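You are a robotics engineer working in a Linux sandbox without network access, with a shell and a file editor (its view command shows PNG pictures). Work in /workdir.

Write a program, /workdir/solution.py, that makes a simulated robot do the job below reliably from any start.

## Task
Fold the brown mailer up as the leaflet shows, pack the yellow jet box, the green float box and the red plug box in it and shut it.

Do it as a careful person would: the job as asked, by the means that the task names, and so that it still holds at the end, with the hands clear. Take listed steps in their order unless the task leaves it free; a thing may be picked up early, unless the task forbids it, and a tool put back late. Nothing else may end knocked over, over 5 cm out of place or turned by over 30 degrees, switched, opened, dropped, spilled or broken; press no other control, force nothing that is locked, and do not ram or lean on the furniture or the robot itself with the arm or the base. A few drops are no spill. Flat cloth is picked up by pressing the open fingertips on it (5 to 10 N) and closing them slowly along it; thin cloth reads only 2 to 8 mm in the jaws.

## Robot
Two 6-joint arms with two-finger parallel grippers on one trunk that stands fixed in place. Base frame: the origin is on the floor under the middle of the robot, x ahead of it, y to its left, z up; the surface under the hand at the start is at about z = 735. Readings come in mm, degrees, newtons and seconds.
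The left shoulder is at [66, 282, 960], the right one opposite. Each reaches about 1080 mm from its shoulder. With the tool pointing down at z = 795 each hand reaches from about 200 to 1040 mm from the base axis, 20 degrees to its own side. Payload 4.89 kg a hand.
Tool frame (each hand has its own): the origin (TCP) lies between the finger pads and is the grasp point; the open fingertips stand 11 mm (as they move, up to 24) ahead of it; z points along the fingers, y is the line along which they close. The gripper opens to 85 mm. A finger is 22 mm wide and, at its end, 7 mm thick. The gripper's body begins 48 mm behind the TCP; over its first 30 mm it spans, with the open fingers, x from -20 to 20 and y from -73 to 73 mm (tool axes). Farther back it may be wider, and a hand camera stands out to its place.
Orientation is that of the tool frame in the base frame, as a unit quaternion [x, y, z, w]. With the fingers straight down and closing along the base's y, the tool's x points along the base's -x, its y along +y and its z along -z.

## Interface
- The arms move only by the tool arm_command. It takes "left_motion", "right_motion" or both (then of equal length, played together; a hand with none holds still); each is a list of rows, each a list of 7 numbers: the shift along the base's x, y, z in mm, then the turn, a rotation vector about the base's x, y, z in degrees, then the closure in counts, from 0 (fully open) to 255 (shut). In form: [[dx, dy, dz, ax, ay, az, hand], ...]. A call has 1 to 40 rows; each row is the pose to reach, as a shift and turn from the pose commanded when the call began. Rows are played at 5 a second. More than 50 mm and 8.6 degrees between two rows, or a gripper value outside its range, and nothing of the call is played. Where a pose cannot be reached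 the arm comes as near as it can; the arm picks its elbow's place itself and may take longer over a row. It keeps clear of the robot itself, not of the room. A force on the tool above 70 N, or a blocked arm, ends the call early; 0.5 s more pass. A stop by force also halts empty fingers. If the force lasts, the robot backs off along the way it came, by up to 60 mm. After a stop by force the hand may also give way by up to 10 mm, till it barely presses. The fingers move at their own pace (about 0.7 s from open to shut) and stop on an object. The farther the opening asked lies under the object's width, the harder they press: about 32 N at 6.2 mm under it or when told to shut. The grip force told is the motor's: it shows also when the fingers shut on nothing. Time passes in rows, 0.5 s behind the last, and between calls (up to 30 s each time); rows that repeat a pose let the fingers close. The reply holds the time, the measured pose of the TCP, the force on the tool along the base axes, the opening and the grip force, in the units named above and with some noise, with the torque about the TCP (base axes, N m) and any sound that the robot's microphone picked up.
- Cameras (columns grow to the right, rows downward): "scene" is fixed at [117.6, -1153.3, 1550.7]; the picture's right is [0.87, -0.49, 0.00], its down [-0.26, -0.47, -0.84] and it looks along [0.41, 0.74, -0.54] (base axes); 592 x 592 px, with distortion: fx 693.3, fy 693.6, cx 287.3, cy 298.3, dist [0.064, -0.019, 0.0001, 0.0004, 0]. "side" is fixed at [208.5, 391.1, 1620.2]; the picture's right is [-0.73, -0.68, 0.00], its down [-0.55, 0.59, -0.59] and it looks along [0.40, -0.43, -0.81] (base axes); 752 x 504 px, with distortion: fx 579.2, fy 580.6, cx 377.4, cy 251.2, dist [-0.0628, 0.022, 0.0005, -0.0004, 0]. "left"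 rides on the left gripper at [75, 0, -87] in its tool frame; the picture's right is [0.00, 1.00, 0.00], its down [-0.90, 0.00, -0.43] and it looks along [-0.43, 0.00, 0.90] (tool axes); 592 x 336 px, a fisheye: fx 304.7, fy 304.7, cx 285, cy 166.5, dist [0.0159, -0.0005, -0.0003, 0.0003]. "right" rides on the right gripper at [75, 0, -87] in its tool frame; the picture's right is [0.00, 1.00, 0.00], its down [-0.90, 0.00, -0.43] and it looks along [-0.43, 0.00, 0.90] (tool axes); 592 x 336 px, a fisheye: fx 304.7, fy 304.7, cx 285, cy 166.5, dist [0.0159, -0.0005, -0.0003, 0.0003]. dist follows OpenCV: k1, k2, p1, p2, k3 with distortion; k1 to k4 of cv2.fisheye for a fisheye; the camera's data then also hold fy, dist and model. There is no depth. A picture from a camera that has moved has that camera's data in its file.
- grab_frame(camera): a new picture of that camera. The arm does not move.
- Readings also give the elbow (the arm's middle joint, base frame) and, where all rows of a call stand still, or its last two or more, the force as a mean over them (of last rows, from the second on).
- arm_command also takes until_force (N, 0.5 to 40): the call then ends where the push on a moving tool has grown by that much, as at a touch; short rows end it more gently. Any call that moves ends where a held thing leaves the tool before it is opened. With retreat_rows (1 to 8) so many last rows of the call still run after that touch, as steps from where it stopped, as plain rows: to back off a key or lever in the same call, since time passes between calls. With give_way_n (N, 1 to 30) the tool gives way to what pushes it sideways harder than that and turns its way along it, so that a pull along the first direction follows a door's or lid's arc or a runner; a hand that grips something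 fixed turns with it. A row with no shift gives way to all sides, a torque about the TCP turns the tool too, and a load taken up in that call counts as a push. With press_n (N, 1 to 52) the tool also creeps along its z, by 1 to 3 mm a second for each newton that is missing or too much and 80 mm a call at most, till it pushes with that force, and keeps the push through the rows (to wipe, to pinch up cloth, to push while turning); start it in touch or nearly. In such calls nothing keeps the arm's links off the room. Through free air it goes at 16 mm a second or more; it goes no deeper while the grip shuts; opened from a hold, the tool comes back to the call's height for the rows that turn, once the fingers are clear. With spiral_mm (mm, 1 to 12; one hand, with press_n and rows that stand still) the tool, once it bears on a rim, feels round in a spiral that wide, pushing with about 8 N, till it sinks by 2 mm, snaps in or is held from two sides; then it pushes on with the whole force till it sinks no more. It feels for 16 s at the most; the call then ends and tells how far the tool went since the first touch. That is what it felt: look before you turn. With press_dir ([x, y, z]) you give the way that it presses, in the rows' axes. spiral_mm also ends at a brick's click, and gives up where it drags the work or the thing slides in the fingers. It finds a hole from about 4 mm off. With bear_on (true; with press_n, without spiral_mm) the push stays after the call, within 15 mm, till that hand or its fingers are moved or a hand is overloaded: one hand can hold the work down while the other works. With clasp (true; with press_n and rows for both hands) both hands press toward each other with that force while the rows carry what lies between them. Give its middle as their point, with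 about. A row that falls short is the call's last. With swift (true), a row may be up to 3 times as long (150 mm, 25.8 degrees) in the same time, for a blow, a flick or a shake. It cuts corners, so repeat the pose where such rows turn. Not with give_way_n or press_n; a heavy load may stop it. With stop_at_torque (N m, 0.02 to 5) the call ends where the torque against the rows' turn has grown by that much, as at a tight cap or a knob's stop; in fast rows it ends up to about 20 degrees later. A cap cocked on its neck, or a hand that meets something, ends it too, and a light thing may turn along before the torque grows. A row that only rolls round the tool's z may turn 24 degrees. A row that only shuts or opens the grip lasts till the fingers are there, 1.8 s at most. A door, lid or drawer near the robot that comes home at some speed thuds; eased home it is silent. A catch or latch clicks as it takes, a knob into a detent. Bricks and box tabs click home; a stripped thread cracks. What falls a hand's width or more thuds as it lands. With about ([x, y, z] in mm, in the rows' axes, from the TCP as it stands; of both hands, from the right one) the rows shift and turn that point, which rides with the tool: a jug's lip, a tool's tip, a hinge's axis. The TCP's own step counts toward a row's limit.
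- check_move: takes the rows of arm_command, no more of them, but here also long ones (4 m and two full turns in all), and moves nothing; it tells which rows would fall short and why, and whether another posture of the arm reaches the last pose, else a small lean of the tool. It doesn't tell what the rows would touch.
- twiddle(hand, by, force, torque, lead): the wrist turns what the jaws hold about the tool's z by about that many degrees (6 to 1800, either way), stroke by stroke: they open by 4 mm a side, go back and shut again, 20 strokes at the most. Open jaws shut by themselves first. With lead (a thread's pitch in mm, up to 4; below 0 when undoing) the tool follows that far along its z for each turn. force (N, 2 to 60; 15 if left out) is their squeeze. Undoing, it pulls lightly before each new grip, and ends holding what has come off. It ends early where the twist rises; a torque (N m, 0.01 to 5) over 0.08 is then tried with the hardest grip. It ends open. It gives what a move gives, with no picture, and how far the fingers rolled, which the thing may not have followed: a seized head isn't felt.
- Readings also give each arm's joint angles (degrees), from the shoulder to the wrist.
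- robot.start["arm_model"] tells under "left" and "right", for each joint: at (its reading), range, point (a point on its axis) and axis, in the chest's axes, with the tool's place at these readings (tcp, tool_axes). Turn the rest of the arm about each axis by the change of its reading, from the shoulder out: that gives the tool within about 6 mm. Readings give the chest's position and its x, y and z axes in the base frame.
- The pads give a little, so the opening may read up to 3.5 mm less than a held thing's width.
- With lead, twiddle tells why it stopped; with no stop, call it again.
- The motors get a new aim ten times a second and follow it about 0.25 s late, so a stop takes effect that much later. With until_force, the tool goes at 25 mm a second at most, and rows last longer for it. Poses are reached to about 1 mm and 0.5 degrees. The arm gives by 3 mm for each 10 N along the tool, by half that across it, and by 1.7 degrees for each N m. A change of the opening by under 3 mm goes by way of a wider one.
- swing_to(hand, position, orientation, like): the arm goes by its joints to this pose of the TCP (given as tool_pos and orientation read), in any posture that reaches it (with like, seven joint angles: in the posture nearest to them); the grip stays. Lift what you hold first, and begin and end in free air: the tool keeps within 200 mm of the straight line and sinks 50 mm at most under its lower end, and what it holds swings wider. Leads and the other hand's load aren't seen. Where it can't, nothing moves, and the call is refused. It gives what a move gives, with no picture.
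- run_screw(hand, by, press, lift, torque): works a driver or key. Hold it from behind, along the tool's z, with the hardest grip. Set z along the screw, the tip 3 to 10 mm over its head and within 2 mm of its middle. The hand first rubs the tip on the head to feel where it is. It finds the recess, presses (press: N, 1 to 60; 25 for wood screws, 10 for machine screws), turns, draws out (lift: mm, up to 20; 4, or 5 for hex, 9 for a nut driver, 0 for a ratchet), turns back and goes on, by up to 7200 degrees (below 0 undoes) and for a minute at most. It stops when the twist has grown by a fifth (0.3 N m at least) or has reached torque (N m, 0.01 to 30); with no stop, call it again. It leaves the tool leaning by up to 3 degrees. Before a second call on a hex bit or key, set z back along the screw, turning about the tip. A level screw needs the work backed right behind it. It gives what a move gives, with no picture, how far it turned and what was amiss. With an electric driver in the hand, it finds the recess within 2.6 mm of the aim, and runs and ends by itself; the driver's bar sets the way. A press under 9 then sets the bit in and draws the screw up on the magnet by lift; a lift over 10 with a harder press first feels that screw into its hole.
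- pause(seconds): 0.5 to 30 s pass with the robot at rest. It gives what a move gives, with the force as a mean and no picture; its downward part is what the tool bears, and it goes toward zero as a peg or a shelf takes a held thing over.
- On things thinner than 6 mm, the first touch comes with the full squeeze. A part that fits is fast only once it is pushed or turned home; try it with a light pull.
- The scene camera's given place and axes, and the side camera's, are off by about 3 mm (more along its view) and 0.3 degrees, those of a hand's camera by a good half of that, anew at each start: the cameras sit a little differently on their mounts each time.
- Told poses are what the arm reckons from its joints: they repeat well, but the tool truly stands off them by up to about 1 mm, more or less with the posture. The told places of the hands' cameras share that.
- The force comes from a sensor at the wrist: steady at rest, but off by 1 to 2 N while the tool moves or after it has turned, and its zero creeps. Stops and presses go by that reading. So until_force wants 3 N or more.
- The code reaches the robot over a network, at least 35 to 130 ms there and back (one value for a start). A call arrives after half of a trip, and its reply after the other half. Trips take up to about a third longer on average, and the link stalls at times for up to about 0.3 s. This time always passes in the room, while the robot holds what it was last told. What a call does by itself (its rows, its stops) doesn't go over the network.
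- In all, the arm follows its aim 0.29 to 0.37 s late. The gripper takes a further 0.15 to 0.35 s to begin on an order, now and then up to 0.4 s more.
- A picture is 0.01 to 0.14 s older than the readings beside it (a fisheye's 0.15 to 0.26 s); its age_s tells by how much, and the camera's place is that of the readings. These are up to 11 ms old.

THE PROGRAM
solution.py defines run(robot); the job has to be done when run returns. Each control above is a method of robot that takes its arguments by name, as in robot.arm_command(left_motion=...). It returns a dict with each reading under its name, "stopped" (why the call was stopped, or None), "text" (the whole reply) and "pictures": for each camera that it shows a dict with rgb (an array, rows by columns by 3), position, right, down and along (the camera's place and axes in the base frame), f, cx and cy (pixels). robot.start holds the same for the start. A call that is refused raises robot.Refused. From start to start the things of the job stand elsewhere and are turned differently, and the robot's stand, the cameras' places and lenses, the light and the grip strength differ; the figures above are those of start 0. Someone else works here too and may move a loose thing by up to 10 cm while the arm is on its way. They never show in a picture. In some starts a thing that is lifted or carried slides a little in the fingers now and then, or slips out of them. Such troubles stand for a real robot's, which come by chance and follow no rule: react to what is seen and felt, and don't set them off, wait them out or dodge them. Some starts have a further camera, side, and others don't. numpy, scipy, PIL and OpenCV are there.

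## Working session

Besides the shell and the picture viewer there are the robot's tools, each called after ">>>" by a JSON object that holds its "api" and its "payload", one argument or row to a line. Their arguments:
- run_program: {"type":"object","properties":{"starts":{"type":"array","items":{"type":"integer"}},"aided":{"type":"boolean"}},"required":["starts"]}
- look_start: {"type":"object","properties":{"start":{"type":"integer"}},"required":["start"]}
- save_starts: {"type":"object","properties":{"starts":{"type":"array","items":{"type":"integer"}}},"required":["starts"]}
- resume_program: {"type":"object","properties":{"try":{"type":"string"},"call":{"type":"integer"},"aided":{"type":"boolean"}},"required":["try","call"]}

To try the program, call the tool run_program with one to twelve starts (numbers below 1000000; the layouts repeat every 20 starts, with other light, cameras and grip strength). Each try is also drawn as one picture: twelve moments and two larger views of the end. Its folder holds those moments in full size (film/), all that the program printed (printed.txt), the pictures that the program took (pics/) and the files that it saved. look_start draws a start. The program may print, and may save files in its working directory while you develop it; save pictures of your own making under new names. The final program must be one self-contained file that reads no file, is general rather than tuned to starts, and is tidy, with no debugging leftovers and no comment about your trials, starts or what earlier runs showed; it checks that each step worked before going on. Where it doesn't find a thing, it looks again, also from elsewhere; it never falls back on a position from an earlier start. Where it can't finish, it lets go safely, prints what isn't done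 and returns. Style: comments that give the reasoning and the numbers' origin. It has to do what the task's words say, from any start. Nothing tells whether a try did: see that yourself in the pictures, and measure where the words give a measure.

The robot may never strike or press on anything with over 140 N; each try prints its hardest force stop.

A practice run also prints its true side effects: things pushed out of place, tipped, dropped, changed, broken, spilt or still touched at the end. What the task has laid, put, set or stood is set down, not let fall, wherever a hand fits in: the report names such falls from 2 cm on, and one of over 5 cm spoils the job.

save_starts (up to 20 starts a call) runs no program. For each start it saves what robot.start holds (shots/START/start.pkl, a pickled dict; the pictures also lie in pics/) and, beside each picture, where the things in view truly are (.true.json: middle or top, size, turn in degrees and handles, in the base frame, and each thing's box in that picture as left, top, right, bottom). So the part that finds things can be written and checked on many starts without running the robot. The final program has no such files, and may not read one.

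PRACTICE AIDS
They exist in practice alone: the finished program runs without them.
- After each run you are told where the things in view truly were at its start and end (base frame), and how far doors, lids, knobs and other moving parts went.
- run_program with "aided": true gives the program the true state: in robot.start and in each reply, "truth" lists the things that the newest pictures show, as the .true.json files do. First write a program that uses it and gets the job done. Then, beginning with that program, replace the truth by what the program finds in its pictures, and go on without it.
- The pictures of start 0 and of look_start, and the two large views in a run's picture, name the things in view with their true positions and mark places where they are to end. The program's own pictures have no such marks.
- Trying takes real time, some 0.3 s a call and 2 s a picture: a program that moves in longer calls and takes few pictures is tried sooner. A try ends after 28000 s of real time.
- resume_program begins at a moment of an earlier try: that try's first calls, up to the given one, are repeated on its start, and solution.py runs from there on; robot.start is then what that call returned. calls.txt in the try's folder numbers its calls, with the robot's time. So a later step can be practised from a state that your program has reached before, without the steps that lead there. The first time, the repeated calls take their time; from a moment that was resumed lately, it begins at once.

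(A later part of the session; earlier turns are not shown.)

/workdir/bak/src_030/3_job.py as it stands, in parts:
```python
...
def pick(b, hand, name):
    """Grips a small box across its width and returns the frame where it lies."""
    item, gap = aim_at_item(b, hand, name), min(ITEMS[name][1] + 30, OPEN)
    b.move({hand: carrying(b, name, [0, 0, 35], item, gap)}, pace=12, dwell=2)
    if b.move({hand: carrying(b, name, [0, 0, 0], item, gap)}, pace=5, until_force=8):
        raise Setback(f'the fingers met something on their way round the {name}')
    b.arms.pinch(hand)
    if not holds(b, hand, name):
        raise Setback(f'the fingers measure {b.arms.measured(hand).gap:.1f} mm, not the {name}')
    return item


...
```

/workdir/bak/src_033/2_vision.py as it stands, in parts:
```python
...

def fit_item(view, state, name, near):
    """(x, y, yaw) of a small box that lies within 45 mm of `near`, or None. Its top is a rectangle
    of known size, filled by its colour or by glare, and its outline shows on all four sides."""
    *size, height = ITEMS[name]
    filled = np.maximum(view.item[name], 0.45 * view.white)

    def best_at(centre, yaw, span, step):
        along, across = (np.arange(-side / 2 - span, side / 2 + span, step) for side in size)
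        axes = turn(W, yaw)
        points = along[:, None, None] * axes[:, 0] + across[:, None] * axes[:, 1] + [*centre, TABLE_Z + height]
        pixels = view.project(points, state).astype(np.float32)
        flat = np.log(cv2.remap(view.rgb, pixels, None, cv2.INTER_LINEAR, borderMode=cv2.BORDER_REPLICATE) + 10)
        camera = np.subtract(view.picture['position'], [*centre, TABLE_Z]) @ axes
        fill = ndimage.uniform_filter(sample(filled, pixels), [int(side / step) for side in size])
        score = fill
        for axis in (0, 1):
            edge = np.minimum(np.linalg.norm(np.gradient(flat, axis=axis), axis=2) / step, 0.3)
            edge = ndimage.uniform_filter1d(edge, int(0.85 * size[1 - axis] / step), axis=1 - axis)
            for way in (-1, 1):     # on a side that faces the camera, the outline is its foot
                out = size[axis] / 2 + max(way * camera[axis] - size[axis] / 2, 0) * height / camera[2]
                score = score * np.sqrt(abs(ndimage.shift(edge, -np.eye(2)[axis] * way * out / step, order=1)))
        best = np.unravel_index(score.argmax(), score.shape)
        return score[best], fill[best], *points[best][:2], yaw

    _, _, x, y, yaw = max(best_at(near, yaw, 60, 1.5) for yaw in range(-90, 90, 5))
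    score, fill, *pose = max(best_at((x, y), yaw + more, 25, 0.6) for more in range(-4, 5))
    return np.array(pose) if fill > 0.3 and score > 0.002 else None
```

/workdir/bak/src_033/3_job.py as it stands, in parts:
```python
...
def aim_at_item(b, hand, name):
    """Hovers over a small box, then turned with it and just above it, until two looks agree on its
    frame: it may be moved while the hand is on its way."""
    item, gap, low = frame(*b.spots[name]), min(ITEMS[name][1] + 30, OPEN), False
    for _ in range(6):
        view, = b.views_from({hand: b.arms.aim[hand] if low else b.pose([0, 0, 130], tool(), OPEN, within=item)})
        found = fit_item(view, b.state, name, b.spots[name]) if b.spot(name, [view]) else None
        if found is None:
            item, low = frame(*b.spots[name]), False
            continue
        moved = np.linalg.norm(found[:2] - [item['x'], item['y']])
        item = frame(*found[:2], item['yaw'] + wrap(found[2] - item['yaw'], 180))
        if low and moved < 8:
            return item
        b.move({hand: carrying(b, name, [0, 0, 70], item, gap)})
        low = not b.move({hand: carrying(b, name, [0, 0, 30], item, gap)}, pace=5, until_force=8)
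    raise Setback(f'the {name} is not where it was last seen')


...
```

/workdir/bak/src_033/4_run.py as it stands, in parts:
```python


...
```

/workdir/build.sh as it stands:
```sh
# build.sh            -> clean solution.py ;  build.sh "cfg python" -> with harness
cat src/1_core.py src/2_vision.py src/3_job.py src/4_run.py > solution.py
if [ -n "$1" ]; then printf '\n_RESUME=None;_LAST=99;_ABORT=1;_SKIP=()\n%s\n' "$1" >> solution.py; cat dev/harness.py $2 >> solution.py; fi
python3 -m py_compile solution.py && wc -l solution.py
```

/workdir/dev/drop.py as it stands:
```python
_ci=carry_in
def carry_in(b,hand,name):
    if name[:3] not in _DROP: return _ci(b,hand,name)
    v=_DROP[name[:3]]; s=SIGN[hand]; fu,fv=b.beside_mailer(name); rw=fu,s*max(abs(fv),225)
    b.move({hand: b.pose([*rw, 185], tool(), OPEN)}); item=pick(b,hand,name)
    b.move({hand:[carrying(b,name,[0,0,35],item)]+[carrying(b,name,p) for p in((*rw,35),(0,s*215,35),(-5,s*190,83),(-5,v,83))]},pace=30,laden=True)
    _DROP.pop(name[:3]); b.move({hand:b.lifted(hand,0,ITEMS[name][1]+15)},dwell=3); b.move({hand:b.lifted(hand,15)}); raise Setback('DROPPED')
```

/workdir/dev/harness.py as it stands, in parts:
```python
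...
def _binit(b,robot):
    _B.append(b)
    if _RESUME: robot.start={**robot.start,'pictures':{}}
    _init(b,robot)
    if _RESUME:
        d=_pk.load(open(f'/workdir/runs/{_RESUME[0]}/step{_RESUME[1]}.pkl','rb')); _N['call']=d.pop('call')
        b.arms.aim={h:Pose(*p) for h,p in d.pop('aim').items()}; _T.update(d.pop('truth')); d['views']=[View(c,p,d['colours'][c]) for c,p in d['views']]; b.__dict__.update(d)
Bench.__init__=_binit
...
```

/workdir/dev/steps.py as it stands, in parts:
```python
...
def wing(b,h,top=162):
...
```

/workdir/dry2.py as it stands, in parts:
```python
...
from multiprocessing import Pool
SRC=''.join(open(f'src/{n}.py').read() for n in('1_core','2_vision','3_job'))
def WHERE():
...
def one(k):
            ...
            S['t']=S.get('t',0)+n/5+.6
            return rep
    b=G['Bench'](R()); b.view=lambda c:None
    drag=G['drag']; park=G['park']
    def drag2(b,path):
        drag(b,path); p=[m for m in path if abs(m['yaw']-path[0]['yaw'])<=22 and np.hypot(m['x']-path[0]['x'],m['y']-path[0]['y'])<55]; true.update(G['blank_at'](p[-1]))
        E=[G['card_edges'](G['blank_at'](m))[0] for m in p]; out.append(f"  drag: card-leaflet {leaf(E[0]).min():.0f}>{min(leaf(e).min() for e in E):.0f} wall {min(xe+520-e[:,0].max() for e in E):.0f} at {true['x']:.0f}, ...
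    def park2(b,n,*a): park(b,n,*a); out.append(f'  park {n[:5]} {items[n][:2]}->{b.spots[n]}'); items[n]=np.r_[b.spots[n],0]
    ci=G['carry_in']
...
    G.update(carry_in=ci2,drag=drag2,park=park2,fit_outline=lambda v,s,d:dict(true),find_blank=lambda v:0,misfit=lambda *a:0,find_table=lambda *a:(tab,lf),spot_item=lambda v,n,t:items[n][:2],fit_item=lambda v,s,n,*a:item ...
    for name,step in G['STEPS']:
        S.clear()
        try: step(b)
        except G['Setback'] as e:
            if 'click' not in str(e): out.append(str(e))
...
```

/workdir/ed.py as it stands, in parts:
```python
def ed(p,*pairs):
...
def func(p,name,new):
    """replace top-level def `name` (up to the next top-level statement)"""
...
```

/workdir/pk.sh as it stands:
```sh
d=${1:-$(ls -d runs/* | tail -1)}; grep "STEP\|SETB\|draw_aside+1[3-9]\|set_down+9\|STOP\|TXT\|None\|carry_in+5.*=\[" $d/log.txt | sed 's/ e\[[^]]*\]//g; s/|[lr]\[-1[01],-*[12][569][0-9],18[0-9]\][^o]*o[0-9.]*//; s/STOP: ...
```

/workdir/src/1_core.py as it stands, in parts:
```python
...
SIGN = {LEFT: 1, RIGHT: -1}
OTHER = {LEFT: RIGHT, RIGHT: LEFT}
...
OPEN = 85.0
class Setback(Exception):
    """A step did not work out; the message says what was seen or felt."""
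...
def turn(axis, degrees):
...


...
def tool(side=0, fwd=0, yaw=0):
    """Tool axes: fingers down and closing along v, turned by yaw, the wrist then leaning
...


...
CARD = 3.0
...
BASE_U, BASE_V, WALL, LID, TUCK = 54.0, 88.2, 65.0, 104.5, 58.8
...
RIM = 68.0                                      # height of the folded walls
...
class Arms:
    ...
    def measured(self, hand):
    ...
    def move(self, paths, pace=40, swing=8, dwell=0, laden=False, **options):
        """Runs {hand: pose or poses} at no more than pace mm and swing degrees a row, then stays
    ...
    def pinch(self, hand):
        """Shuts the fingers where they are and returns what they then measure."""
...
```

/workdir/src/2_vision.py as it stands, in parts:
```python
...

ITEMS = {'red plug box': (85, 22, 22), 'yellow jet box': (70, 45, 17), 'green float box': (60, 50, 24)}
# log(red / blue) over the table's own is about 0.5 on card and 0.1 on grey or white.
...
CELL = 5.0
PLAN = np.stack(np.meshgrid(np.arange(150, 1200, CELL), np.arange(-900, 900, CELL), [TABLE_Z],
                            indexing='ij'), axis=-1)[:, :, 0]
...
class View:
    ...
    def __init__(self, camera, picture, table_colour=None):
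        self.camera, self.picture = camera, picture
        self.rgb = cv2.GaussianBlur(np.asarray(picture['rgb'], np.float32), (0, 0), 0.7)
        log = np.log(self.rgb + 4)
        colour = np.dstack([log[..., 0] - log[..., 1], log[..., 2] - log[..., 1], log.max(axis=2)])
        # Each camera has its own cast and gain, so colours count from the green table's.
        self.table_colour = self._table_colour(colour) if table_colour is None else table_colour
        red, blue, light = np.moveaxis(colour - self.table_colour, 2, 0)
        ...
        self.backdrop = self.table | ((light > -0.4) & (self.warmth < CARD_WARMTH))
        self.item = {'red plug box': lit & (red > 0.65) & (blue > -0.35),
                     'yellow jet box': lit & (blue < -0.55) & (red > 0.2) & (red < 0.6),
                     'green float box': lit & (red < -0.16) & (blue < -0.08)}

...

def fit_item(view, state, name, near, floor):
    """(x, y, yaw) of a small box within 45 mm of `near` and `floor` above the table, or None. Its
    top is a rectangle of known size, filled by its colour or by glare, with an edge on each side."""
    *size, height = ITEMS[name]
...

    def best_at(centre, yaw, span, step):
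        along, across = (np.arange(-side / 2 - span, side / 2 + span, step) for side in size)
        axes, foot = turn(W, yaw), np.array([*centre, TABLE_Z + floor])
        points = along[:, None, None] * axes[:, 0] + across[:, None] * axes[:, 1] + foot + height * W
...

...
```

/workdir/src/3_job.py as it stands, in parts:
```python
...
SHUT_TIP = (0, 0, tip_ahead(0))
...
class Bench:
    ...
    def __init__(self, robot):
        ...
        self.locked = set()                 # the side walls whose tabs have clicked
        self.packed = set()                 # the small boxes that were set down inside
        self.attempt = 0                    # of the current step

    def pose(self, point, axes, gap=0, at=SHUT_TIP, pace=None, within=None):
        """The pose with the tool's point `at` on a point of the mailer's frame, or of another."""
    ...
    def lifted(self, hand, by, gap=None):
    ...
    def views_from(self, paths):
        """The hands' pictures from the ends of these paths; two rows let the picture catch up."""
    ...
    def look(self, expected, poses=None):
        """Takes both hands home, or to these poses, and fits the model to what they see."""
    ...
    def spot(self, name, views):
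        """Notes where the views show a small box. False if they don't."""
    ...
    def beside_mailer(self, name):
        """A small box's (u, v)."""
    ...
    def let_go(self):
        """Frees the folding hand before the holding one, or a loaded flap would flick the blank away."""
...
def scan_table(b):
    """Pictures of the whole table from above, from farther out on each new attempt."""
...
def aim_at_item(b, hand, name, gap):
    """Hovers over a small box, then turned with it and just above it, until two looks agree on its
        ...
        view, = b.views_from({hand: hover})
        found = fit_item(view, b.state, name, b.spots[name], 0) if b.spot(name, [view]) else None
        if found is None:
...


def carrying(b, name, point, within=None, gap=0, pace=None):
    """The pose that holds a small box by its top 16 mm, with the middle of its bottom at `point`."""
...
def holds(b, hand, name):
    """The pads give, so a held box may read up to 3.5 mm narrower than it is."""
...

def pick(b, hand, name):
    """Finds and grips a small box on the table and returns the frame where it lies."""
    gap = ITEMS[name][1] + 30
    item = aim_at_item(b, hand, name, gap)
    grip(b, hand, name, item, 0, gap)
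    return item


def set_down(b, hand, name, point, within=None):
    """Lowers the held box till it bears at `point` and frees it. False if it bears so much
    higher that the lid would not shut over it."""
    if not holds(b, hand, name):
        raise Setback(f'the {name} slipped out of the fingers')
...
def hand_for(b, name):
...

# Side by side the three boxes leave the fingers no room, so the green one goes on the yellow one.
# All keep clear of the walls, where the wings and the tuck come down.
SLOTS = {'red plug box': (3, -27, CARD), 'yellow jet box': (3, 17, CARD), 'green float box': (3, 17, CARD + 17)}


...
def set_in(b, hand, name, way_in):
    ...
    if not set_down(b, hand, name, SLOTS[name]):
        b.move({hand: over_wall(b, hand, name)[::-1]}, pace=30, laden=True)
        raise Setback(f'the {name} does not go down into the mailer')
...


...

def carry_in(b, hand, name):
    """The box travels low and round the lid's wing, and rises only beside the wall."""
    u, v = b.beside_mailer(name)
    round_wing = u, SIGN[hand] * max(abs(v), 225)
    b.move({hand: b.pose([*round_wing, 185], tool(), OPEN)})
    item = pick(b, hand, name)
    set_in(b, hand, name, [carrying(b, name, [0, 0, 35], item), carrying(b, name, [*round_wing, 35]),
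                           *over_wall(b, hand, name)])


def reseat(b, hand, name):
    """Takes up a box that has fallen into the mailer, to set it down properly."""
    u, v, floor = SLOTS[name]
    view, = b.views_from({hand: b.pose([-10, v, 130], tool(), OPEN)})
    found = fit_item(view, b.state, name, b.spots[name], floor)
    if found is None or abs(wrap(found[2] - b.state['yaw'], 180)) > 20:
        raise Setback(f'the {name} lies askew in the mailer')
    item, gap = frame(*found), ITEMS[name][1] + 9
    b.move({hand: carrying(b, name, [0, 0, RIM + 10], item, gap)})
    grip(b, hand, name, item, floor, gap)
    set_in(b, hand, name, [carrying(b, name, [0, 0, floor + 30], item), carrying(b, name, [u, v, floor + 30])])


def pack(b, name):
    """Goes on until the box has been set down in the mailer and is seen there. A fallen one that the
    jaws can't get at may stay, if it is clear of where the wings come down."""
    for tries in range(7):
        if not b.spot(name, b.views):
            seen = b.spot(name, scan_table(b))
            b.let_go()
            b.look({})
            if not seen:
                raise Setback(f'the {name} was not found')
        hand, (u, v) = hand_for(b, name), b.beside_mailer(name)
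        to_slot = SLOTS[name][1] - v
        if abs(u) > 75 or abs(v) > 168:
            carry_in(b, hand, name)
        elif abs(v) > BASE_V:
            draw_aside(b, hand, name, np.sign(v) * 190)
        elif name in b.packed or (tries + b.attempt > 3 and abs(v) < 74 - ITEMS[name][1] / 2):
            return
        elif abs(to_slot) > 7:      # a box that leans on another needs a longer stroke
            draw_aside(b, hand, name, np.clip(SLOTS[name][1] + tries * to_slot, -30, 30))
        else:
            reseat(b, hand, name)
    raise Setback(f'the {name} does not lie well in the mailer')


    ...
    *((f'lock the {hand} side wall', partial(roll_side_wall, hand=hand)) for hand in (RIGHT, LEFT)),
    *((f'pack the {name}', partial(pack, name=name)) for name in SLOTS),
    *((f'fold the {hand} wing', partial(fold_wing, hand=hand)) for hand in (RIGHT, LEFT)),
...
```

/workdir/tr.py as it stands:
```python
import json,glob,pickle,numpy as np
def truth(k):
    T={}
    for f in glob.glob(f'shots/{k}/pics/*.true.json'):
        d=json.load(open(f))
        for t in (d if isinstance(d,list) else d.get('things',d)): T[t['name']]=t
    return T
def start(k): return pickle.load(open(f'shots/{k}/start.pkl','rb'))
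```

```bash
cd /workdir && cp -r src bak/src_039 && python3 - <<'E'
from ed import *
func('3_job','reseat','')
func('3_job','set_in','')
func('3_job','over_wall','')
ed('3_job','''# Side by side the three boxes leave the fingers no room, so the green one goes on the yellow one.
# All keep clear of the walls, where the wings and the tuck come down.
SLOTS = {'red plug box': (3, -27, CARD), 'yellow jet box': (3, 17, CARD), 'green float box': (3, 17, CARD + 17)}
''','''def slot(b, name):
    """Side by side the three boxes would leave the fingers no room. So the red one goes on the side
    it comes from, the yellow one beside it and the green one on the yellow one. All keep clear of
    the walls, where the wings and the tuck come down."""
    side = SIGN[hand_for(b, RED)]
    if name == RED:
        return 3, side * 27, CARD
    stacked = name == GREEN and abs(b.beside_mailer(YELLOW)[1] + side * 17) < 40
    return 3, -side * 17, CARD + stacked * ITEMS[YELLOW][2]
''')
func('3_job','draw_aside','''
def carry_in(b, hand, name):
    """The box travels low and round the lid's wing. It is high only briefly, over the wall, so
    that it has not far to fall if it slips."""
    s, (u, v), place = SIGN[hand], b.beside_mailer(name), slot(b, name)
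    round_wing = u, s * max(abs(v), 225)
    b.move({hand: b.pose([*round_wing, 185], tool(), OPEN)})
    item = pick(b, hand, name)
    over_wall = [carrying(b, name, point) for point in (
        (0, s * 215, 35), (-5, s * 190, RIM + 15), (-5, place[1], RIM + 15), (*place[:2], RIM + 10))]
    b.move({hand: [carrying(b, name, [0, 0, 35], item), carrying(b, name, [*round_wing, 35]), *over_wall,
                   carrying(b, name, [*place[:2], 48], pace=15)]}, pace=30, laden=True)
    if not set_down(b, hand, name, place):
        b.move({hand: over_wall[::-1]}, pace=30, laden=True)
        raise Setback(f'the {name} does not go down into the mailer')
    b.packed.add(name)
    b.move({hand: b.pose([-30, place[1], 115], tool(), b.arms.aim[hand].gap)})


def see_to_fallen(b, hand, name):
    """A box that slipped at the mailer is placed from straight above, where its height does not
    matter. Inside it may stay. Outside, a fingertip on it draws it to where the jaws have room."""
    s = SIGN[hand]
    b.move({OTHER[hand]: b.pose([-10, -s * 260, 185], tool(-s * 25), OPEN)})
    for _ in range(2):
        b.spot(name, b.views_from({hand: b.pose([-10, b.beside_mailer(name)[1], 135], tool(), OPEN)}))
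    u, v = b.beside_mailer(name)
    if abs(v) < 72:
        b.packed.add(name)
        return
    above, below = (b.pose([min(u, -2), v, w], tool(s * 15, 0, -s * 90), at=(11, 0, SHUT_TIP[2]))
                    for w in (110, 8))
    b.move({hand: [b.lifted(hand, 0, 0)] * 4 + [above]})
    if b.move({hand: below}, pace=5, until_force=5):
        pressed, outward = b.lifted(hand, -2), turn(W, b.state['yaw']) @ V * s * min(190 - s * v, 80)
        b.move({hand: [pressed, pressed._replace(place=pressed.place + outward)]}, pace=5, until_force=25)
    b.move({hand: b.lifted(hand, 90)})
'''.replace('def carry_in','def CARRY_IN'))
func('3_job','carry_in','')
ed('3_job','def CARRY_IN','def carry_in')
func('3_job','pack','''
def pack(b, name):
    """Goes on until the box is seen to lie in the mailer."""
    for _ in range(7):
        if not b.spot(name, b.views):
            seen = b.spot(name, scan_table(b))
            b.let_go()
            b.look({})
            if not seen:
                raise Setback(f'the {name} was not found')
        u, v = b.beside_mailer(name)
        if abs(u) > 75 or abs(v) > 168:
            carry_in(b, hand_for(b, name), name)
        elif name in b.packed and abs(v) < BASE_V:
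            return
        else:
            see_to_fallen(b, hand_for(b, name), name)
        b.look({})
    raise Setback(f'the {name} is still not in the mailer')
''')
ed('3_job',"for name in SLOTS)","for name in ITEMS)","# the small boxes that were set down inside","# the small boxes that have gone inside")
ed('2_vision',"ITEMS = {'red plug box': (85, 22, 22), 'yellow jet box': (70, 45, 17), 'green float box': (60, 50, 24)}",
"""RED, YELLOW, GREEN = 'red plug box', 'yellow jet box', 'green float box'
ITEMS = {RED: (85, 22, 22), YELLOW: (70, 45, 17), GREEN: (60, 50, 24)}      # length, width, height""",
"{'red plug box': lit","{RED: lit","'yellow jet box': lit","YELLOW: lit","'green float box': lit","GREEN: lit")
E
grep -n "SLOTS\|draw_aside\|reseat\|set_in" src/* dry2.py dev/drop.py pk.sh; cat dry2.py
```

```text
pk.sh:1:d=${1:-$(ls -d runs/* | tail -1)}; grep "STEP\|SETB\|draw_aside+1[3-9]\|set_down+9\|STOP\|TXT\|None\|carry_in+5.*=\[" $d/log.txt | sed 's/ e\[[^]]*\]//g; s/|[lr]\[-1[01],-*[12][569][0-9],18[0-9]\][^o]*o[0-9.]*//; s/STOP:.\{31\}\(.\{16\}\).\{23\}/STOP:\1/; s/ real.*//' | cut -c1-190
# dry2.py starts [verbose]: kinematic check of src/ on layouts
import sys,kin,numpy as np
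from tr import truth,start
from scipy.spatial import cKDTree
from multiprocessing import Pool
SRC=''.join(open(f'src/{n}.py').read() for n in('1_core','2_vision','3_job'))
def WHERE():
    f=sys._getframe(2)
    while f.f_code.co_name in('_send','move','pinch','view','views_from','<listcomp>','arm_command'): f=f.f_back
    return f'@{f.f_code.co_name[:7]}+{f.f_lineno-f.f_code.co_firstlineno}'
def one(k):
    G={}; exec(SRC,G); s=start(k); T=truth(k); turn=G['turn']; W=G['W']; PLAN=G['PLAN']
    vs=[G['View'](c,p) for c,p in s['pictures'].items()]; m=T['brown mailer']
    true=dict(x=m['centre'][0],y=m['centre'][1],yaw=G['wrap'](m['yaw']+90))
    tab,lf=G['find_table'](vs,true); xe=XE.get(k) or PLAN[tab][:,0].min()+5; l=T.get('mailer leaflet') or dict(centre=[PLAN[lf][:,0].min()+92,PLAN[lf][:,1].max()-205,0],yaw=-90)
    LA=turn(W,l['yaw']+90); LC=np.array([*l['centre'][:2],735]); q=(PLAN-LC)@LA; lf=(abs(q[...,0])<96)&(abs(q[...,1])<210)
    tab=(PLAN[...,0]>=xe)&(PLAN[...,0]<xe+520)&(abs(PLAN[...,1]-LC[1]-400)<600)
    items={n:np.array([*T[n]['centre'][:2],G['wrap'](T[n]['yaw'],180)]) for n in G['ITEMS']}
    def leaf(p):
        q=(p-LC)@LA; a=np.stack([q[:,0]+96.5,q[:,2]],1); d=np.array([138,265.]); t=np.clip(a@d/(d@d),0,1)
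        return np.hypot(np.linalg.norm(a-t[:,None]*d,axis=1),np.maximum(abs(q[:,1])-210,0))
    out=[f"== {k} xe={xe} yl={PLAN[lf][:,1].max()} xl={PLAN[lf][:,0].min()-xe}"]; S={}
    def note(n,v): S[n]=min(S.get(n,1e9),v)
    class R:
        Refused=ValueError; start=s; q={h:np.array(s[h+'_joint angles'])[kin.J] for h in G['HANDS']}
        def arm_command(r,**kw):
            rep=dict(b.arms.reply,stopped=None,text='heard: click'); n=max(len(v) for a,v in kw.items() if a.endswith('motion'))
            for i in sorted({*range(1,n,3),n-1}):
                A={}
                for h in G['HANDS']:
                    a=b.arms.aim[h]; row=kw.get(h+'_motion',[[0]*6+[255-3*a.gap]]*n)[i]; p=a.place+row[:3]; X=turn(row[3:6],1)@a.axes
                    r.q[h],e=kin.ik(h,p,X,r.q[h]); note(h[0]+'short',-e)
                    pts=kin.hand_pts(row[6]//32*32)[0][::25]@X.T+p; cp,cr=kin.cap_pts(kin.arm_caps(h,r.q[h])); A[h]=P,Q=np.vstack([pts,cp]),np.r_[np.zeros(len(pts)),cr]
                    note(h[0]+'leaf',(leaf(P)-Q).min()); note(h[0]+'wall',(xe+520-P[:,0]-Q).min())
                    far=np.r_[:len(pts),len(pts)+36:len(pts)+60]; own=np.r_[:12,60:72]
                    note(h[0]+'self',(np.linalg.norm(P[far][::3,None]-cp[own],axis=2)-Q[far][::3,None]-cr[own]).min())
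                    note(h[0]+'q5',min(r.q[h][4],180-r.q[h][4])); note(h[0]+'q6',175-abs(r.q[h][5])); note(h[0]+'elb',164-r.q[h][2]); note(h[0]+'reach'+WHERE(),817*(1-np.cos(np.radians(r.q[h][2]/2)))-e)
                    rep.update({h+'_tool_pos':p,h+'_orientation':kin.Rot.from_matrix(X).as_quat(),h+'_opening':max(3,85-row[6]/3)})
                (P,Q),(P2,Q2)=A.values(); note('HH',(np.linalg.norm(P[::3,None]-P2[::3],axis=2)-Q[::3,None]-Q2[::3]).min())
            S['t']=S.get('t',0)+n/5+.6
            return rep
    b=G['Bench'](R()); b.view=lambda c:None
    drag=G['drag']; park=G['park']
    def drag2(b,path):
        drag(b,path); p=[m for m in path if abs(m['yaw']-path[0]['yaw'])<=22 and np.hypot(m['x']-path[0]['x'],m['y']-path[0]['y'])<55]; true.update(G['blank_at'](p[-1]))
        E=[G['card_edges'](G['blank_at'](m))[0] for m in p]; out.append(f"  drag: card-leaflet {leaf(E[0]).min():.0f}>{min(leaf(e).min() for e in E):.0f} wall {min(xe+520-e[:,0].max() for e in E):.0f} at {true['x']:.0f},{true['y']:.0f}")
    def park2(b,n,*a): park(b,n,*a); out.append(f'  park {n[:5]} {items[n][:2]}->{b.spots[n]}'); items[n]=np.r_[b.spots[n],0]
    ci=G['carry_in']
    def ci2(b,h,n): ci(b,h,n); b.packed.add(n); items[n][:2]=true['x'],true['y']
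    G.update(carry_in=ci2,drag=drag2,park=park2,fit_outline=lambda v,s,d:dict(true),find_blank=lambda v:0,misfit=lambda *a:0,find_table=lambda *a:(tab,lf),spot_item=lambda v,n,t:items[n][:2],fit_item=lambda v,s,n,*a:items[n],fit_mailer=lambda v,s,e:{'lid':0,**s,**e,**({'back':85} if 'left wing' in e else {})},holds=lambda *a:True)
    for name,step in G['STEPS']:
        S.clear()
        try: step(b)
        except G['Setback'] as e:
            if 'click' not in str(e): out.append(str(e))
        lim=dict(reach=40,short=-1,leaf=25,wall=25,self=40,q5=15,q6=8,elb=12,H=25)
        bad={a:round(v) for a,v in S.items() if len(sys.argv)>2 or v<lim.get(a[1:].split('@')[0],-1e9)}
        if bad: out.append(f'  {name}: '+' '.join(f'{a}={v}' for a,v in bad.items()))
    return '\n'.join(out)
XE={5:380}
if __name__=='__main__':
    for t in Pool(4).imap(one,eval(sys.argv[1])): print(t,flush=True)
```

```bash
cd /workdir && python3 - <<'E'
from ed import *
ed('3_job','''    side = SIGN[hand_for(b, RED)]
    if name == RED:
        return 3, side * 27, CARD
    stacked = name == GREEN and abs(b.beside_mailer(YELLOW)[1] + side * 17) < 40
    return 3, -side * 17, CARD + stacked * ITEMS[YELLOW][2]
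''','''    if name == RED:
        return 3, SIGN[hand_for(b, RED)] * 27, CARD
    v = -np.copysign(17, b.packed[RED])
    stacked = name == GREEN and abs(b.packed[YELLOW] - v) < 40
    return 3, v, CARD + stacked * ITEMS[YELLOW][2]
''',"    b.packed.add(name)\n    b.move","    b.packed[name] = place[1]\n    b.move","        b.packed.add(name)\n","        b.packed[name] = v\n",
"self.packed = set()                 # the small boxes that have gone inside","self.packed = {}                    # v of each small box that has gone inside")
ed('dry2.py',"b.packed.add(n); ","")
ed('pk.sh',"draw_aside+1[3-9]","see_to_falle+1[3-9]")
E
OMP_NUM_THREADS=1 python3 dry2.py 'range(20)' | grep -v -e " park " -e drag: | cut -c1-200; sh build.sh "_RESUME=('033_start28',9);_ABORT=5;_DROP=dict(red=-84,yel=50,gre=35)" dev/drop.py; sed -i "s/b.__dict__.update(d)/b.__dict__.update(d); b.packed=b.packed or {}/" dev/harness.py;  sh build.sh "_RESUME=('033_start28',9);_ABORT=5;_DROP=dict(red=-85,yel=52)" dev/drop.py
```

```text
== 0 xe=520.0 yl=-220.0 xl=270.0
== 1 xe=515.0 yl=-190.0 xl=310.0
== 2 xe=570.0 yl=-130.0 xl=295.0
  lay the blank ready: lreach@park+11=38
  raise the back wall: lreach@raise_b+23=14 lreach@raise_b+25=19 lreach@raise_b+26=24 lreach@raise_b+28=15
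  fold the left wing: rreach@fold_wi+10=32 rreach@fold_wi+17=39
== 3 xe=405.0 yl=-230.0 xl=305.0
== 4 xe=465.0 yl=-185.0 xl=320.0
== 5 xe=380 yl=-140.0 xl=265.0
  fold the left ears in: lelb=8
== 6 xe=375.0 yl=-250.0 xl=250.0
== 7 xe=420.0 yl=-235.0 xl=310.0
== 8 xe=460.0 yl=-270.0 xl=290.0
== 9 xe=470.0 yl=-185.0 xl=300.0
== 10 xe=410.0 yl=-230.0 xl=320.0
== 11 xe=470.0 yl=-90.0 xl=300.0
== 12 xe=415.0 yl=-205.0 xl=265.0
== 13 xe=510.0 yl=-120.0 xl=255.0
== 14 xe=420.0 yl=-140.0 xl=230.0
  fold the left ears in: lelb=11
== 15 xe=420.0 yl=-280.0 xl=320.0
== 16 xe=470.0 yl=-75.0 xl=280.0
== 17 xe=425.0 yl=-260.0 xl=285.0
== 18 xe=370.0 yl=-285.0 xl=330.0
  fold the right ears in: relb=8
== 19 xe=525.0 yl=-225.0 xl=305.0
  lay the blank ready: lreach@park+11=6 lreach@aim_at_+6=32
1330 solution.py
1330 solution.py
```

>>> {"api": "resume_program", "payload": {
  "try": "033_start28",
  "call": 173,
  "aided": true
}}

```text
start 28: the program ran to its end; ended at 535 s after 144 calls; force stops 0; side effects: plug box is still touched; picture: runs/040_start28/film.png
truly, at the start (base frame, mm): brown mailer middle [613.0, -106.0, 736.0], turned -86.0 degrees; yellow jet box middle [626.0, 184.0, 743.0], turned -65.0 degrees; brown mailer inside top [616.0, -106.0, 738.0], turned -86.0 degrees; green float box middle [832.0, 306.0, 747.0], turned 103.0 degrees; red plug box middle [571.0, -452.0, 746.0], turned 82.0 degrees; brown mailer right inner wall middle [625.0, -298.0, 736.0], turned to 0.0 degrees (shut 90.0, open 0.0); brown mailer right wall top middle [623.0, -263.0, 736.0], turned to 0.0 degrees (shut 90.0, open 0.0); brown mailer right outer wall middle [620.0, -227.0, 736.0], turned to -0.0 degrees (shut 90.0, open 0.0); brown mailer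 right front ear middle [535.0, -221.0, 736.0], turned to -0.0 degrees (shut 90.0, open 0.0); brown mailer right back ear middle [705.0, -209.0, 736.0], turned to 0.0 degrees (shut 90.0, open 0.0); brown mailer front wall middle [527.0, -112.0, 736.0], turned to 0.0 degrees (shut 90.0, open 0.0); mailer leaflet middle [854.0, -480.0, 868.0], turned -93.0 degrees; brown mailer right lid wing middle [790.0, -196.0, 736.0], turned to 0.0 degrees (shut 90.0, open 0.0); brown mailer back wall middle [699.0, -101.0, 736.0], turned to -0.0 degrees (shut 90.0, open 0.0); brown mailer left inner wall middle [600.0, 85.0, 736.0], turned to 0.0 degrees (shut 90.0, open 0.0); brown mailer left wall top middle [602.0, 50.0, 736.0], turned to 0.0 degrees (shut 90.0, open 0.0)
truly, at the end (base frame, mm): brown mailer middle [541.0, 67.0, 736.0], turned -39.0 degrees; yellow jet box middle [709.0, 230.0, 743.0], turned 0.0 degrees; brown mailer inside top [543.0, 70.0, 738.0], turned -39.0 degrees; green float box middle [832.0, 306.0, 747.0], turned 103.0 degrees; red plug box middle [601.0, 6.0, 814.0], turned 50.0 degrees; brown mailer right outer wall middle [610.0, 11.0, 769.0], turned to 89.6 degrees (shut 90.0, open 0.0); brown mailer right inner wall middle [604.0, 16.0, 769.0], turned to 88.8 degrees (shut 90.0, open 0.0); brown mailer right wall top middle [607.0, 13.0, 801.0], turned to 90.5 degrees (shut 90.0, open 0.0); brown mailer right back ear middle [628.0, 39.0, 770.0], turned to 89.4 degrees (shut 90.0, open 0.0); brown mailer right front ear middle [588.0, -10.0, 768.0], turned to 89.5 degrees (shut 90.0, open 0.0); brown mailer right lid wing middle [661.0, 55.0, 853.0], turned to -0.2 degrees (shut 90.0, open 0.0); brown mailer back wall middle [576.0, 111.0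, 769.0], turned to 84.6 degrees (shut 90.0, open 0.0); brown mailer front wall middle [507.0, 25.0, 769.0], turned to 89.8 degrees (shut 90.0, open 0.0); brown mailer left lid wing middle [503.0, 181.0, 853.0], turned to 0.4 degrees (shut 90.0, open 0.0); brown mailer lid middle [582.0, 118.0, 853.0], turned to -1.1 degrees (shut 90.0, open 0.0); brown mailer tuck flap middle [585.0, 121.0, 934.0], turned to 10.6 degrees (shut 90.0, open 0.0)
truly, parts that move: brown mailer right inner wall turns from 90 (shut) to 0 (open) degrees: 0 at the start, 0 to 88.8 on the way, 88.8 at the end; brown mailer right wall top turns from 90 (shut) to 0 (open) degrees: 0 at the start, 0 to 90.7 on the way, 90.5 at the end; brown mailer right outer wall turns from 90 (shut) to 0 (open) degrees: -0 at the start, -0 to 89.6 on the way, 89.6 at the end; brown mailer right front ear turns from 90 (shut) to 0 (open) degrees: -0 at the start, -0 to 89.5 on the way, 89.5 at the end; brown mailer right back ear turns from 90 (shut) to 0 (open) degrees: 0 at the start, 0 to 89.4 on the way, 89.4 at the end; brown mailer front wall turns from 90 (shut) to 0 (open) degrees: 0 at the start, 0 to 89.8 on the way, 89.8 at the end; brown mailer right lid wing turns from 90 (shut) to 0 (open) degrees: 0 at the start, -0.2 to 0.2 on the way, -0.2 at the end; brown mailer back wall turns from 90 (shut) to 0 (open) degrees: -0 at the start, -0 to 84.7 on the way, 84.6 at the end
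Could not pack the red plug box: DROPPED
Could not pack the red plug box: the red plug box is not where it was last seen
Could not pack the red plug box: the red plug box is not where it was last seen
Could not pack the red plug box: the red plug box is not where it was last seen
ABORT pack the red plug box the fingers met something on their way round the red plug box
```

```bash
cd /workdir && grep -v "^ITEM\|LOOK" runs/040_start28/log.txt | grep "STEP\|SETB\|=\[\| x=\|STOP" | sed 's/ e\[[^]]*\]//g; s/STOP:.\{31\}\(.\{16\}\).\{23\}/STOP:\1/; s/ real.*//' | cut -c1-170 | head -30; grep "aim_at_item+6" runs/040_start28/log.txt | sed 's/ e\[[^]]*\]//g' | head -8 | cut -c1-80; ls runs/040_start28/pics | head -12
```

```text
STEP 9 pack the red plug box try 0 call 173
182 grip+5 t=360 |r[2,-404,6] F[0,0,0] o22.0 red=[572,-452,746,82,0]
183 carry_in+4 t=366 |r[-5,-84,88] F[1,-2,-1] o22.0 red=[564,-133,828,1,0]
184 carry_in+5 t=367 |r[-4,-85,89] F[0,-2,0] o36.8 red=[565,-134,814,1,0]
SETBACK pack the red plug box DROPPED
STEP 9 pack the red plug box try 1 call 195
199 aim_at_item+15 t=385 |r[29,-32,76] F[1,-2,0] o52.0 x=570 y=-12 yaw=14 red=[584,-95,814,14,0]
200 aim_at_item+16 t=387 |l[-11,195,185] F[0,0,-1] o84.8 |r[30,-32,62] F[1,-1,0] o52.0 STOP:the force on the 
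204 aim_at_item+16 t=392 |l[-11,195,185] F[0,-1,-1] o84.8 |r[60,-45,55] F[0,0,2] o52.0 STOP:the force on the red=[585,-95,814,14,0]
207 aim_at_item+15 t=395 |r[48,-40,76] F[0,0,0] o52.0 x=569 y=-11 red=[585,-94,814,14,0]
208 aim_at_item+16 t=397 |l[-11,195,185] F[0,-1,0] o84.8 |r[48,-40,63] F[0,0,2] o52.0 STOP:the force on the y=-10 red=[585,-93,814,14,0]
211 aim_at_item+15 t=400 |r[48,-29,76] F[0,-1,0] o52.0 x=568 y=-2 yaw=17 red=[587,-84,814,16,0] T=13
212 aim_at_item+16 t=401 |l[-11,195,185] F[-1,-1,0] o84.8 |r[50,-29,62] F[0,0,2] o52.0 STOP:the force on the 
213 aim_at_item+6 t=403 |r[48,-30,129] F[0,0,0] o84.8 red=[587,-83,814,16,0]
215 aim_at_item+15 t=404 |r[54,-27,76] F[0,0,0] o52.0 y=-1 red=[588,-83,814,17,0]
216 aim_at_item+16 t=406 |l[-11,195,185] F[0,-1,0] o84.8 |r[55,-27,62] F[0,0,2] o52.0 STOP:the force on the 
219 aim_at_item+15 t=409 |r[51,-26,76] F[0,0,1] o52.0 y=0 red=[588,-82,814,17,0]
220 aim_at_item+16 t=410 |l[-11,195,185] F[0,-1,0] o84.8 |r[53,-26,63] F[0,0,1] o52.0 STOP:the force on the 
SETBACK pack the red plug box the red plug box is not where it was last seen
222 let_go+9 t=413 |l[-10,214,243] F[0,-1,-1] o84.8 x=569 red=[588,-81,814,17,0]
STEP 9 pack the red plug box try 2 call 230
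234 aim_at_item+15 t=433 |r[33,-46,75] F[0,0,0] o52.0 x=559 y=27 yaw=29 red=[594,-51,814,28,0]
235 aim_at_item+16 t=434 |l[33,141,185] F[0,0,-1] o84.8 |r[35,-47,62] F[0,1,2] o52.0 STOP:the force on the 
239 aim_at_item+16 t=439 |l[33,141,185] F[-1,0,0] o84.8 |r[45,-52,63] F[0,0,1] o52.0 STOP:the force on the 
243 aim_at_item+16 t=444 |l[33,141,185] F[-1,-1,0] o84.8 |r[46,-53,62] F[0,0,3] o52.0 STOP:the force on the 
247 aim_at_item+16 t=448 |l[33,141,185] F[-1,0,0] o84.8 |r[46,-52,62] F[0,0,1] o52.0 STOP:the force on the 
251 aim_at_item+16 t=452 |l[33,141,185] F[0,-1,0] o84.8 |r[44,-54,62] F[0,0,2] o52.0 STOP:the force on the 
255 aim_at_item+16 t=457 |l[33,141,185] F[-1,0,-1] o84.8 |r[45,-54,62] F[0,1,2] o52.0 STOP:the force on the 
SETBACK pack the red plug box the red plug box is not where it was last seen
STEP 9 pack the red plug box try 3 call 265
175 aim_at_item+6 t=350 |r[0,-396,130] F[0,0,0] o85.2 
179 aim_at_item+6 t=356 |r[2,-402,36] F[0,0,0] o52.4 
197 aim_at_item+6 t=383 |r[36,-186,130] F[1,-2,0] o84.8 
201 aim_at_item+6 t=388 |r[27,-33,131] F[0,0,0] o84.8 
205 aim_at_item+6 t=394 |r[56,-46,129] F[0,0,-1] o84.8 
209 aim_at_item+6 t=398 |r[46,-40,130] F[0,0,0] o84.8 
213 aim_at_item+6 t=403 |r[48,-30,129] F[0,0,0] o84.8 red=[587,-83,814,16,0]
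217 aim_at_item+6 t=408 |r[54,-28,130] F[0,-1,0] o84.8 
209_right.json
209_right.png
212_right.json
212_right.png
216_right.json
216_right.png
231_left.json
231_left.png
232_right.json
232_right.png
235_right.json
235_right.png
```

```bash
cd /workdir && python3 - <<'E'
from ed import *
func('3_job','see_to_fallen','''
def spot_from_above(b, hand, name):
    """Brings the camera over a small box, where the height it lies at no longer shifts its v."""
    s = SIGN[hand]
    b.move({OTHER[hand]: b.pose([-10, -s * 260, 185], tool(-s * 25), OPEN)})
    for _ in range(4):
        b.spot(name, b.views_from({hand: b.pose([-10, b.beside_mailer(name)[1], 135], tool(), OPEN)}))
    return b.beside_mailer(name)


def draw_clear(b, hand, u, v):
    """A fingertip on a box that has fallen beside a wall draws it to where the jaws have room."""
    s = SIGN[hand]
    above, below = (b.pose([min(u, -2), v, w], tool(s * 15, 0, -s * 90), at=(11, 0, SHUT_TIP[2]))
                    for w in (110, 8))      # at no greater u, so that the wrist clears the lid
    b.move({hand: [b.lifted(hand, 0, 0)] * 4 + [above]})
    if b.move({hand: below}, pace=5, until_force=5):
        pressed, outward = b.lifted(hand, -2), turn(W, b.state['yaw']) @ V * s * min(190 - s * v, 80)
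        b.move({hand: [pressed, pressed._replace(place=pressed.place + outward)]}, pace=5, until_force=25)
    b.move({hand: b.lifted(hand, 90)})
''')
ed('3_job','''        u, v = b.beside_mailer(name)
        if abs(u) > 75 or abs(v) > 168:
            carry_in(b, hand_for(b, name), name)
        elif name in b.packed and abs(v) < BASE_V:
            return
        else:
            see_to_fallen(b, hand_for(b, name), name)
''','''        hand, (u, v) = hand_for(b, name), b.beside_mailer(name)
        if name in b.packed and abs(u) < BASE_U and abs(v) < BASE_V:
            return
        if abs(u) < 100 and abs(v) < 220:       # the blank lay here, so the box has slipped or been moved
            u, v = spot_from_above(b, hand, name)
        if abs(u) > 75 or abs(v) > 168:
            carry_in(b, hand, name)
        elif abs(v) > 72:
            draw_clear(b, hand, u, v)
        else:
            b.packed[name] = v
''')
# floor is no longer needed
func('3_job','grip','')
func('3_job','pick','''
def pick(b, hand, name):
    """Finds a small box on the table, grips it across its width and returns the frame where it lies."""
    gap = ITEMS[name][1] + 30
    item = aim_at_item(b, hand, name, gap)
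    if b.move({hand: carrying(b, name, [0, 0, 0], item, gap)}, pace=5, until_force=8):
        raise Setback(f'the fingers met something on their way round the {name}')
    b.arms.pinch(hand)
    if not holds(b, hand, name):
        raise Setback(f'the fingers measure {b.arms.measured(hand).gap:.1f} mm, not the {name}')
    return item
'''.replace("carrying(b, name, [0, 0, 0], item, gap)}","[carrying(b, name, [0, 0, w], item, gap) for w in (25, 0)]}"))
ed('3_job',"fit_item(view, b.state, name, b.spots[name], 0)","fit_item(view, b.state, name, b.spots[name])")
ed('2_vision',"def fit_item(view, state, name, near, floor):","def fit_item(view, state, name, near):",
'''of a small box within 45 mm of `near` and `floor` above the table, or None. Its
    top is a rectangle of known size, filled by its colour or by glare, with an edge on each side.''',
'''of a small box on the table within 45 mm of `near`, or None. Its top is a
    rectangle of known size, filled by its colour or by glare, with an edge on each side.''',"TABLE_Z + floor]","TABLE_Z]")
ed('pk.sh',"see_to_falle+1[3-9]","draw_clear+[6-9]")
E
sh build.sh "_RESUME=('033_start28',9);_ABORT=5;_DROP=dict(red=-85,yel=52)" dev/drop.py
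```

```text
1329 solution.py
```

>>> {"api": "resume_program", "payload": {
  "try": "033_start28",
  "call": 173,
  "aided": true
}}

```text
start 28: the program ran to its end; ended at 1078 s after 501 calls; force stops 0; side effects: none; picture: runs/041_start28/film.png
truly, at the start (base frame, mm): brown mailer middle [613.0, -106.0, 736.0], turned -86.0 degrees; yellow jet box middle [626.0, 184.0, 743.0], turned -65.0 degrees; brown mailer inside top [616.0, -106.0, 738.0], turned -86.0 degrees; green float box middle [832.0, 306.0, 747.0], turned 103.0 degrees; red plug box middle [571.0, -452.0, 746.0], turned 82.0 degrees; brown mailer right inner wall middle [625.0, -298.0, 736.0], turned to 0.0 degrees (shut 90.0, open 0.0); brown mailer right wall top middle [623.0, -263.0, 736.0], turned to 0.0 degrees (shut 90.0, open 0.0); brown mailer right outer wall middle [620.0, -227.0, 736.0], turned to -0.0 degrees (shut 90.0, open 0.0); brown mailer right front ear middle [535.0, -221.0, 736.0], turned to -0.0 degrees (shut 90.0, open 0.0); brown mailer right back ear middle [705.0, -209.0, 736.0], turned to 0.0 degrees (shut 90.0, open 0.0); brown mailer front wall middle [527.0, -112.0, 736.0], turned to 0.0 degrees (shut 90.0, open 0.0); mailer leaflet middle [854.0, -480.0, 868.0], turned -93.0 degrees; brown mailer right lid wing middle [790.0, -196.0, 736.0], turned to 0.0 degrees (shut 90.0, open 0.0); brown mailer back wall middle [699.0, -101.0, 736.0], turned to -0.0 degrees (shut 90.0, open 0.0); brown mailer left inner wall middle [600.0, 85.0, 736.0], turned to 0.0 degrees (shut 90.0, open 0.0); brown mailer left wall top middle [602.0, 50.0, 736.0], turned to 0.0 degrees (shut 90.0, open 0.0)
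truly, at the end (base frame, mm): brown mailer middle [612.0, -159.0, 736.0], turned -124.0 degrees; yellow jet box middle [709.0, 230.0, 743.0], turned 0.0 degrees; brown mailer inside top [615.0, -161.0, 738.0], turned -124.0 degrees; green float box middle [832.0, 306.0, 747.0], turned 103.0 degrees; red plug box middle [546.0, -239.0, 746.0], turned -32.0 degrees; brown mailer right lid wing middle [609.0, -279.0, 854.0], turned to 0.2 degrees (shut 90.0, open 0.0); brown mailer left lid wing middle [722.0, -111.0, 853.0], turned to 0.4 degrees (shut 90.0, open 0.0); brown mailer right wall top middle [564.0, -230.0, 802.0], turned to 90.2 degrees (shut 90.0, open 0.0); brown mailer left wall top middle [659.0, -88.0, 801.0], turned to 92.5 degrees (shut 90.0, open 0.0); brown mailer right outer wall middle [562.0, -233.0, 769.0], turned to 89.6 degrees (shut 90.0, open 0.0); brown mailer right inner wall middle [566.0, -227.0, 770.0], turned to 89.1 degrees (shut 90.0, open 0.0); brown mailer left outer wall middle [661.0, -86.0, 769.0], turned to 89.6 degrees (shut 90.0, open 0.0); brown mailer right back ear middle [592.0, -248.0, 770.0], turned to 89.4 degrees (shut 90.0, open 0.0); brown mailer tuck flap middle [667.0, -196.0, 934.0], turned to 11.0 degrees (shut 90.0, open 0.0); brown mailer left inner wall middle [657.0, -92.0, 769.0], turned to 86.8 degrees (shut 90.0, open 0.0); brown mailer left back ear middle [687.0, -107.0, 770.0], turned to 89.4 degrees (shut 90.0, open 0.0)
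truly, parts that move: brown mailer right inner wall turns from 90 (shut) to 0 (open) degrees: 0 at the start, 0 to 89.1 on the way, 89.1 at the end; brown mailer right wall top turns from 90 (shut) to 0 (open) degrees: 0 at the start, 0 to 90.7 on the way, 90.2 at the end; brown mailer right outer wall turns from 90 (shut) to 0 (open) degrees: -0 at the start, -0 to 89.6 on the way, 89.6 at the end; brown mailer right front ear turns from 90 (shut) to 0 (open) degrees: -0 at the start, -0 to -0 on the way, -0 at the end; brown mailer right back ear turns from 90 (shut) to 0 (open) degrees: 0 at the start, 0 to 89.5 on the way, 89.4 at the end; brown mailer front wall turns from 90 (shut) to 0 (open) degrees: 0 at the start, 0 to 89.8 on the way, 89.8 at the end; brown mailer right lid wing turns from 90 (shut) to 0 (open) degrees: 0 at the start, 0 to 0.2 on the way, 0.2 at the end; brown mailer back wall turns from 90 (shut) to 0 (open) degrees: -0 at the start, -0 to 84.7 on the way, 84.7 at the end
Could not pack the red plug box: DROPPED
Could not pack the red plug box: the red plug box is still not in the mailer
Could not pack the red plug box: the red plug box is still not in the mailer
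Could not pack the red plug box: the red plug box is still not in the mailer
ABORT pack the red plug box the red plug box is still not in the mailer
```

```bash
cd /workdir && sh pk.sh | head -34
```

```text
STEP 9 pack the red plug box try 0 call 173
184 carry_in+5 t=367 |r[-5,-84,89] F[1,-2,0] o36.8 red=[565,-133,814,1,0]
SETBACK pack the red plug box DROPPED
STEP 9 pack the red plug box try 1 call 195
206 draw_clear+6 t=395  |r[-2,-81,93] F[0,-1,1] o0.0 STOP:the force on the 
207 draw_clear+8 t=399 |r[-1,-160,91] F[0,0,0] o0.0 red=[569,-159,746,4,90]
208 draw_clear+9 t=400 |r[-2,-160,181] F[0,0,0] o0.0 
222 draw_clear+6 t=418  |r[-4,-99,64] F[0,0,2] o0.0 STOP: the force on th 
223 draw_clear+8 t=422 |r[-5,-179,62] F[0,0,0] o0.0 x=571 y=-53 yaw=-1
224 draw_clear+9 t=424 |r[-5,-179,152] F[0,0,-1] o0.0 
238 draw_clear+6 t=442  |r[-4,-96,65] F[1,0,1] o0.0 STOP: the force on th 
239 draw_clear+8 t=446 |r[-5,-176,63] F[0,1,0] o0.0 x=574 y=-57 yaw=-2 red=[569,-161,746,2,90]
240 draw_clear+9 t=447 |r[-5,-177,153] F[0,0,0] o0.0 
254 draw_clear+6 t=465  |r[-11,-98,65] F[0,0,2] o0.0 STOP: the force on th y=-56
255 draw_clear+8 t=470 |r[-11,-179,63] F[0,0,0] o0.0 y=-57
256 draw_clear+9 t=471 |r[-11,-179,152] F[0,0,-1] o0.0 
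270 draw_clear+6 t=489  |r[-6,-98,65] F[0,0,1] o0.0 STOP: the force on th 
271 draw_clear+8 t=493 |r[-6,-178,63] F[0,1,0] o0.0 
272 draw_clear+9 t=494 |r[-6,-179,153] F[0,0,-1] o0.0 
286 draw_clear+6 t=512  |r[-2,-92,67] F[0,0,0] o0.0 STOP: the force on th 
287 draw_clear+8 t=516 |r[-2,-173,64] F[0,0,0] o0.0 x=577 y=-61 yaw=-4 red=[569,-164,746,-2,90]
288 draw_clear+9 t=518 |r[-2,-173,154] F[0,0,-1] o0.0 
302 draw_clear+6 t=536  |r[-10,-93,66] F[0,0,1] o0.0 STOP: the force on th 
303 draw_clear+8 t=540 |r[-10,-174,64] F[0,0,0] o0.0 x=580 y=-65 yaw=-6 red=[568,-167,746,-4,90]
304 draw_clear+9 t=541 |r[-11,-174,154] F[0,0,-1] o0.0 
SETBACK pack the red plug box the red plug box is still not in the mailer
STEP 9 pack the red plug box try 2 call 317
328 draw_clear+6 t=571  |r[-4,-95,66] F[0,0,1] o0.0 STOP: the force on th 
329 draw_clear+8 t=575 |r[-5,-175,63] F[0,0,0] o0.0 x=583 y=-69 yaw=-7 red=[568,-171,746,-6,90]
330 draw_clear+9 t=577 |r[-5,-175,154] F[0,0,0] o0.0 
344 draw_clear+6 t=595  |r[-11,-92,66] F[0,0,1] o0.0 STOP: the force on th 
345 draw_clear+8 t=599 |r[-11,-173,64] F[0,1,0] o0.0 x=585 y=-72 yaw=-8 red=[568,-173,746,-7,90]
346 draw_clear+9 t=600 |r[-11,-173,154] F[0,0,0] o0.0 
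360 draw_clear+6 t=618  |r[-5,-94,66] F[0,0,1] o0.0 STOP: the force on th 
```

```bash
cd /workdir && python3 - <<'E'
from ed import *
ed('3_job','''    above, below = (b.pose([min(u, -2), v, w], tool(s * 15, 0, -s * 90), at=(11, 0, SHUT_TIP[2]))
                    for w in (110, 8))      # at no greater u, so that the wrist clears the lid
''','''    u, v = min(u, -2), s * max(s * v, 114)      # the wrist has to clear the lid, and the finger the wall
    above, below = (b.pose([u, v, w], tool(s * 15, 0, -s * 90), at=(11, 0, SHUT_TIP[2])) for w in (110, 8))
''')
E
sh build.sh "_RESUME=('033_start28',9);_ABORT=4;_DROP=dict(red=-85,yel=52)" dev/drop.py
```

```text
1329 solution.py
```

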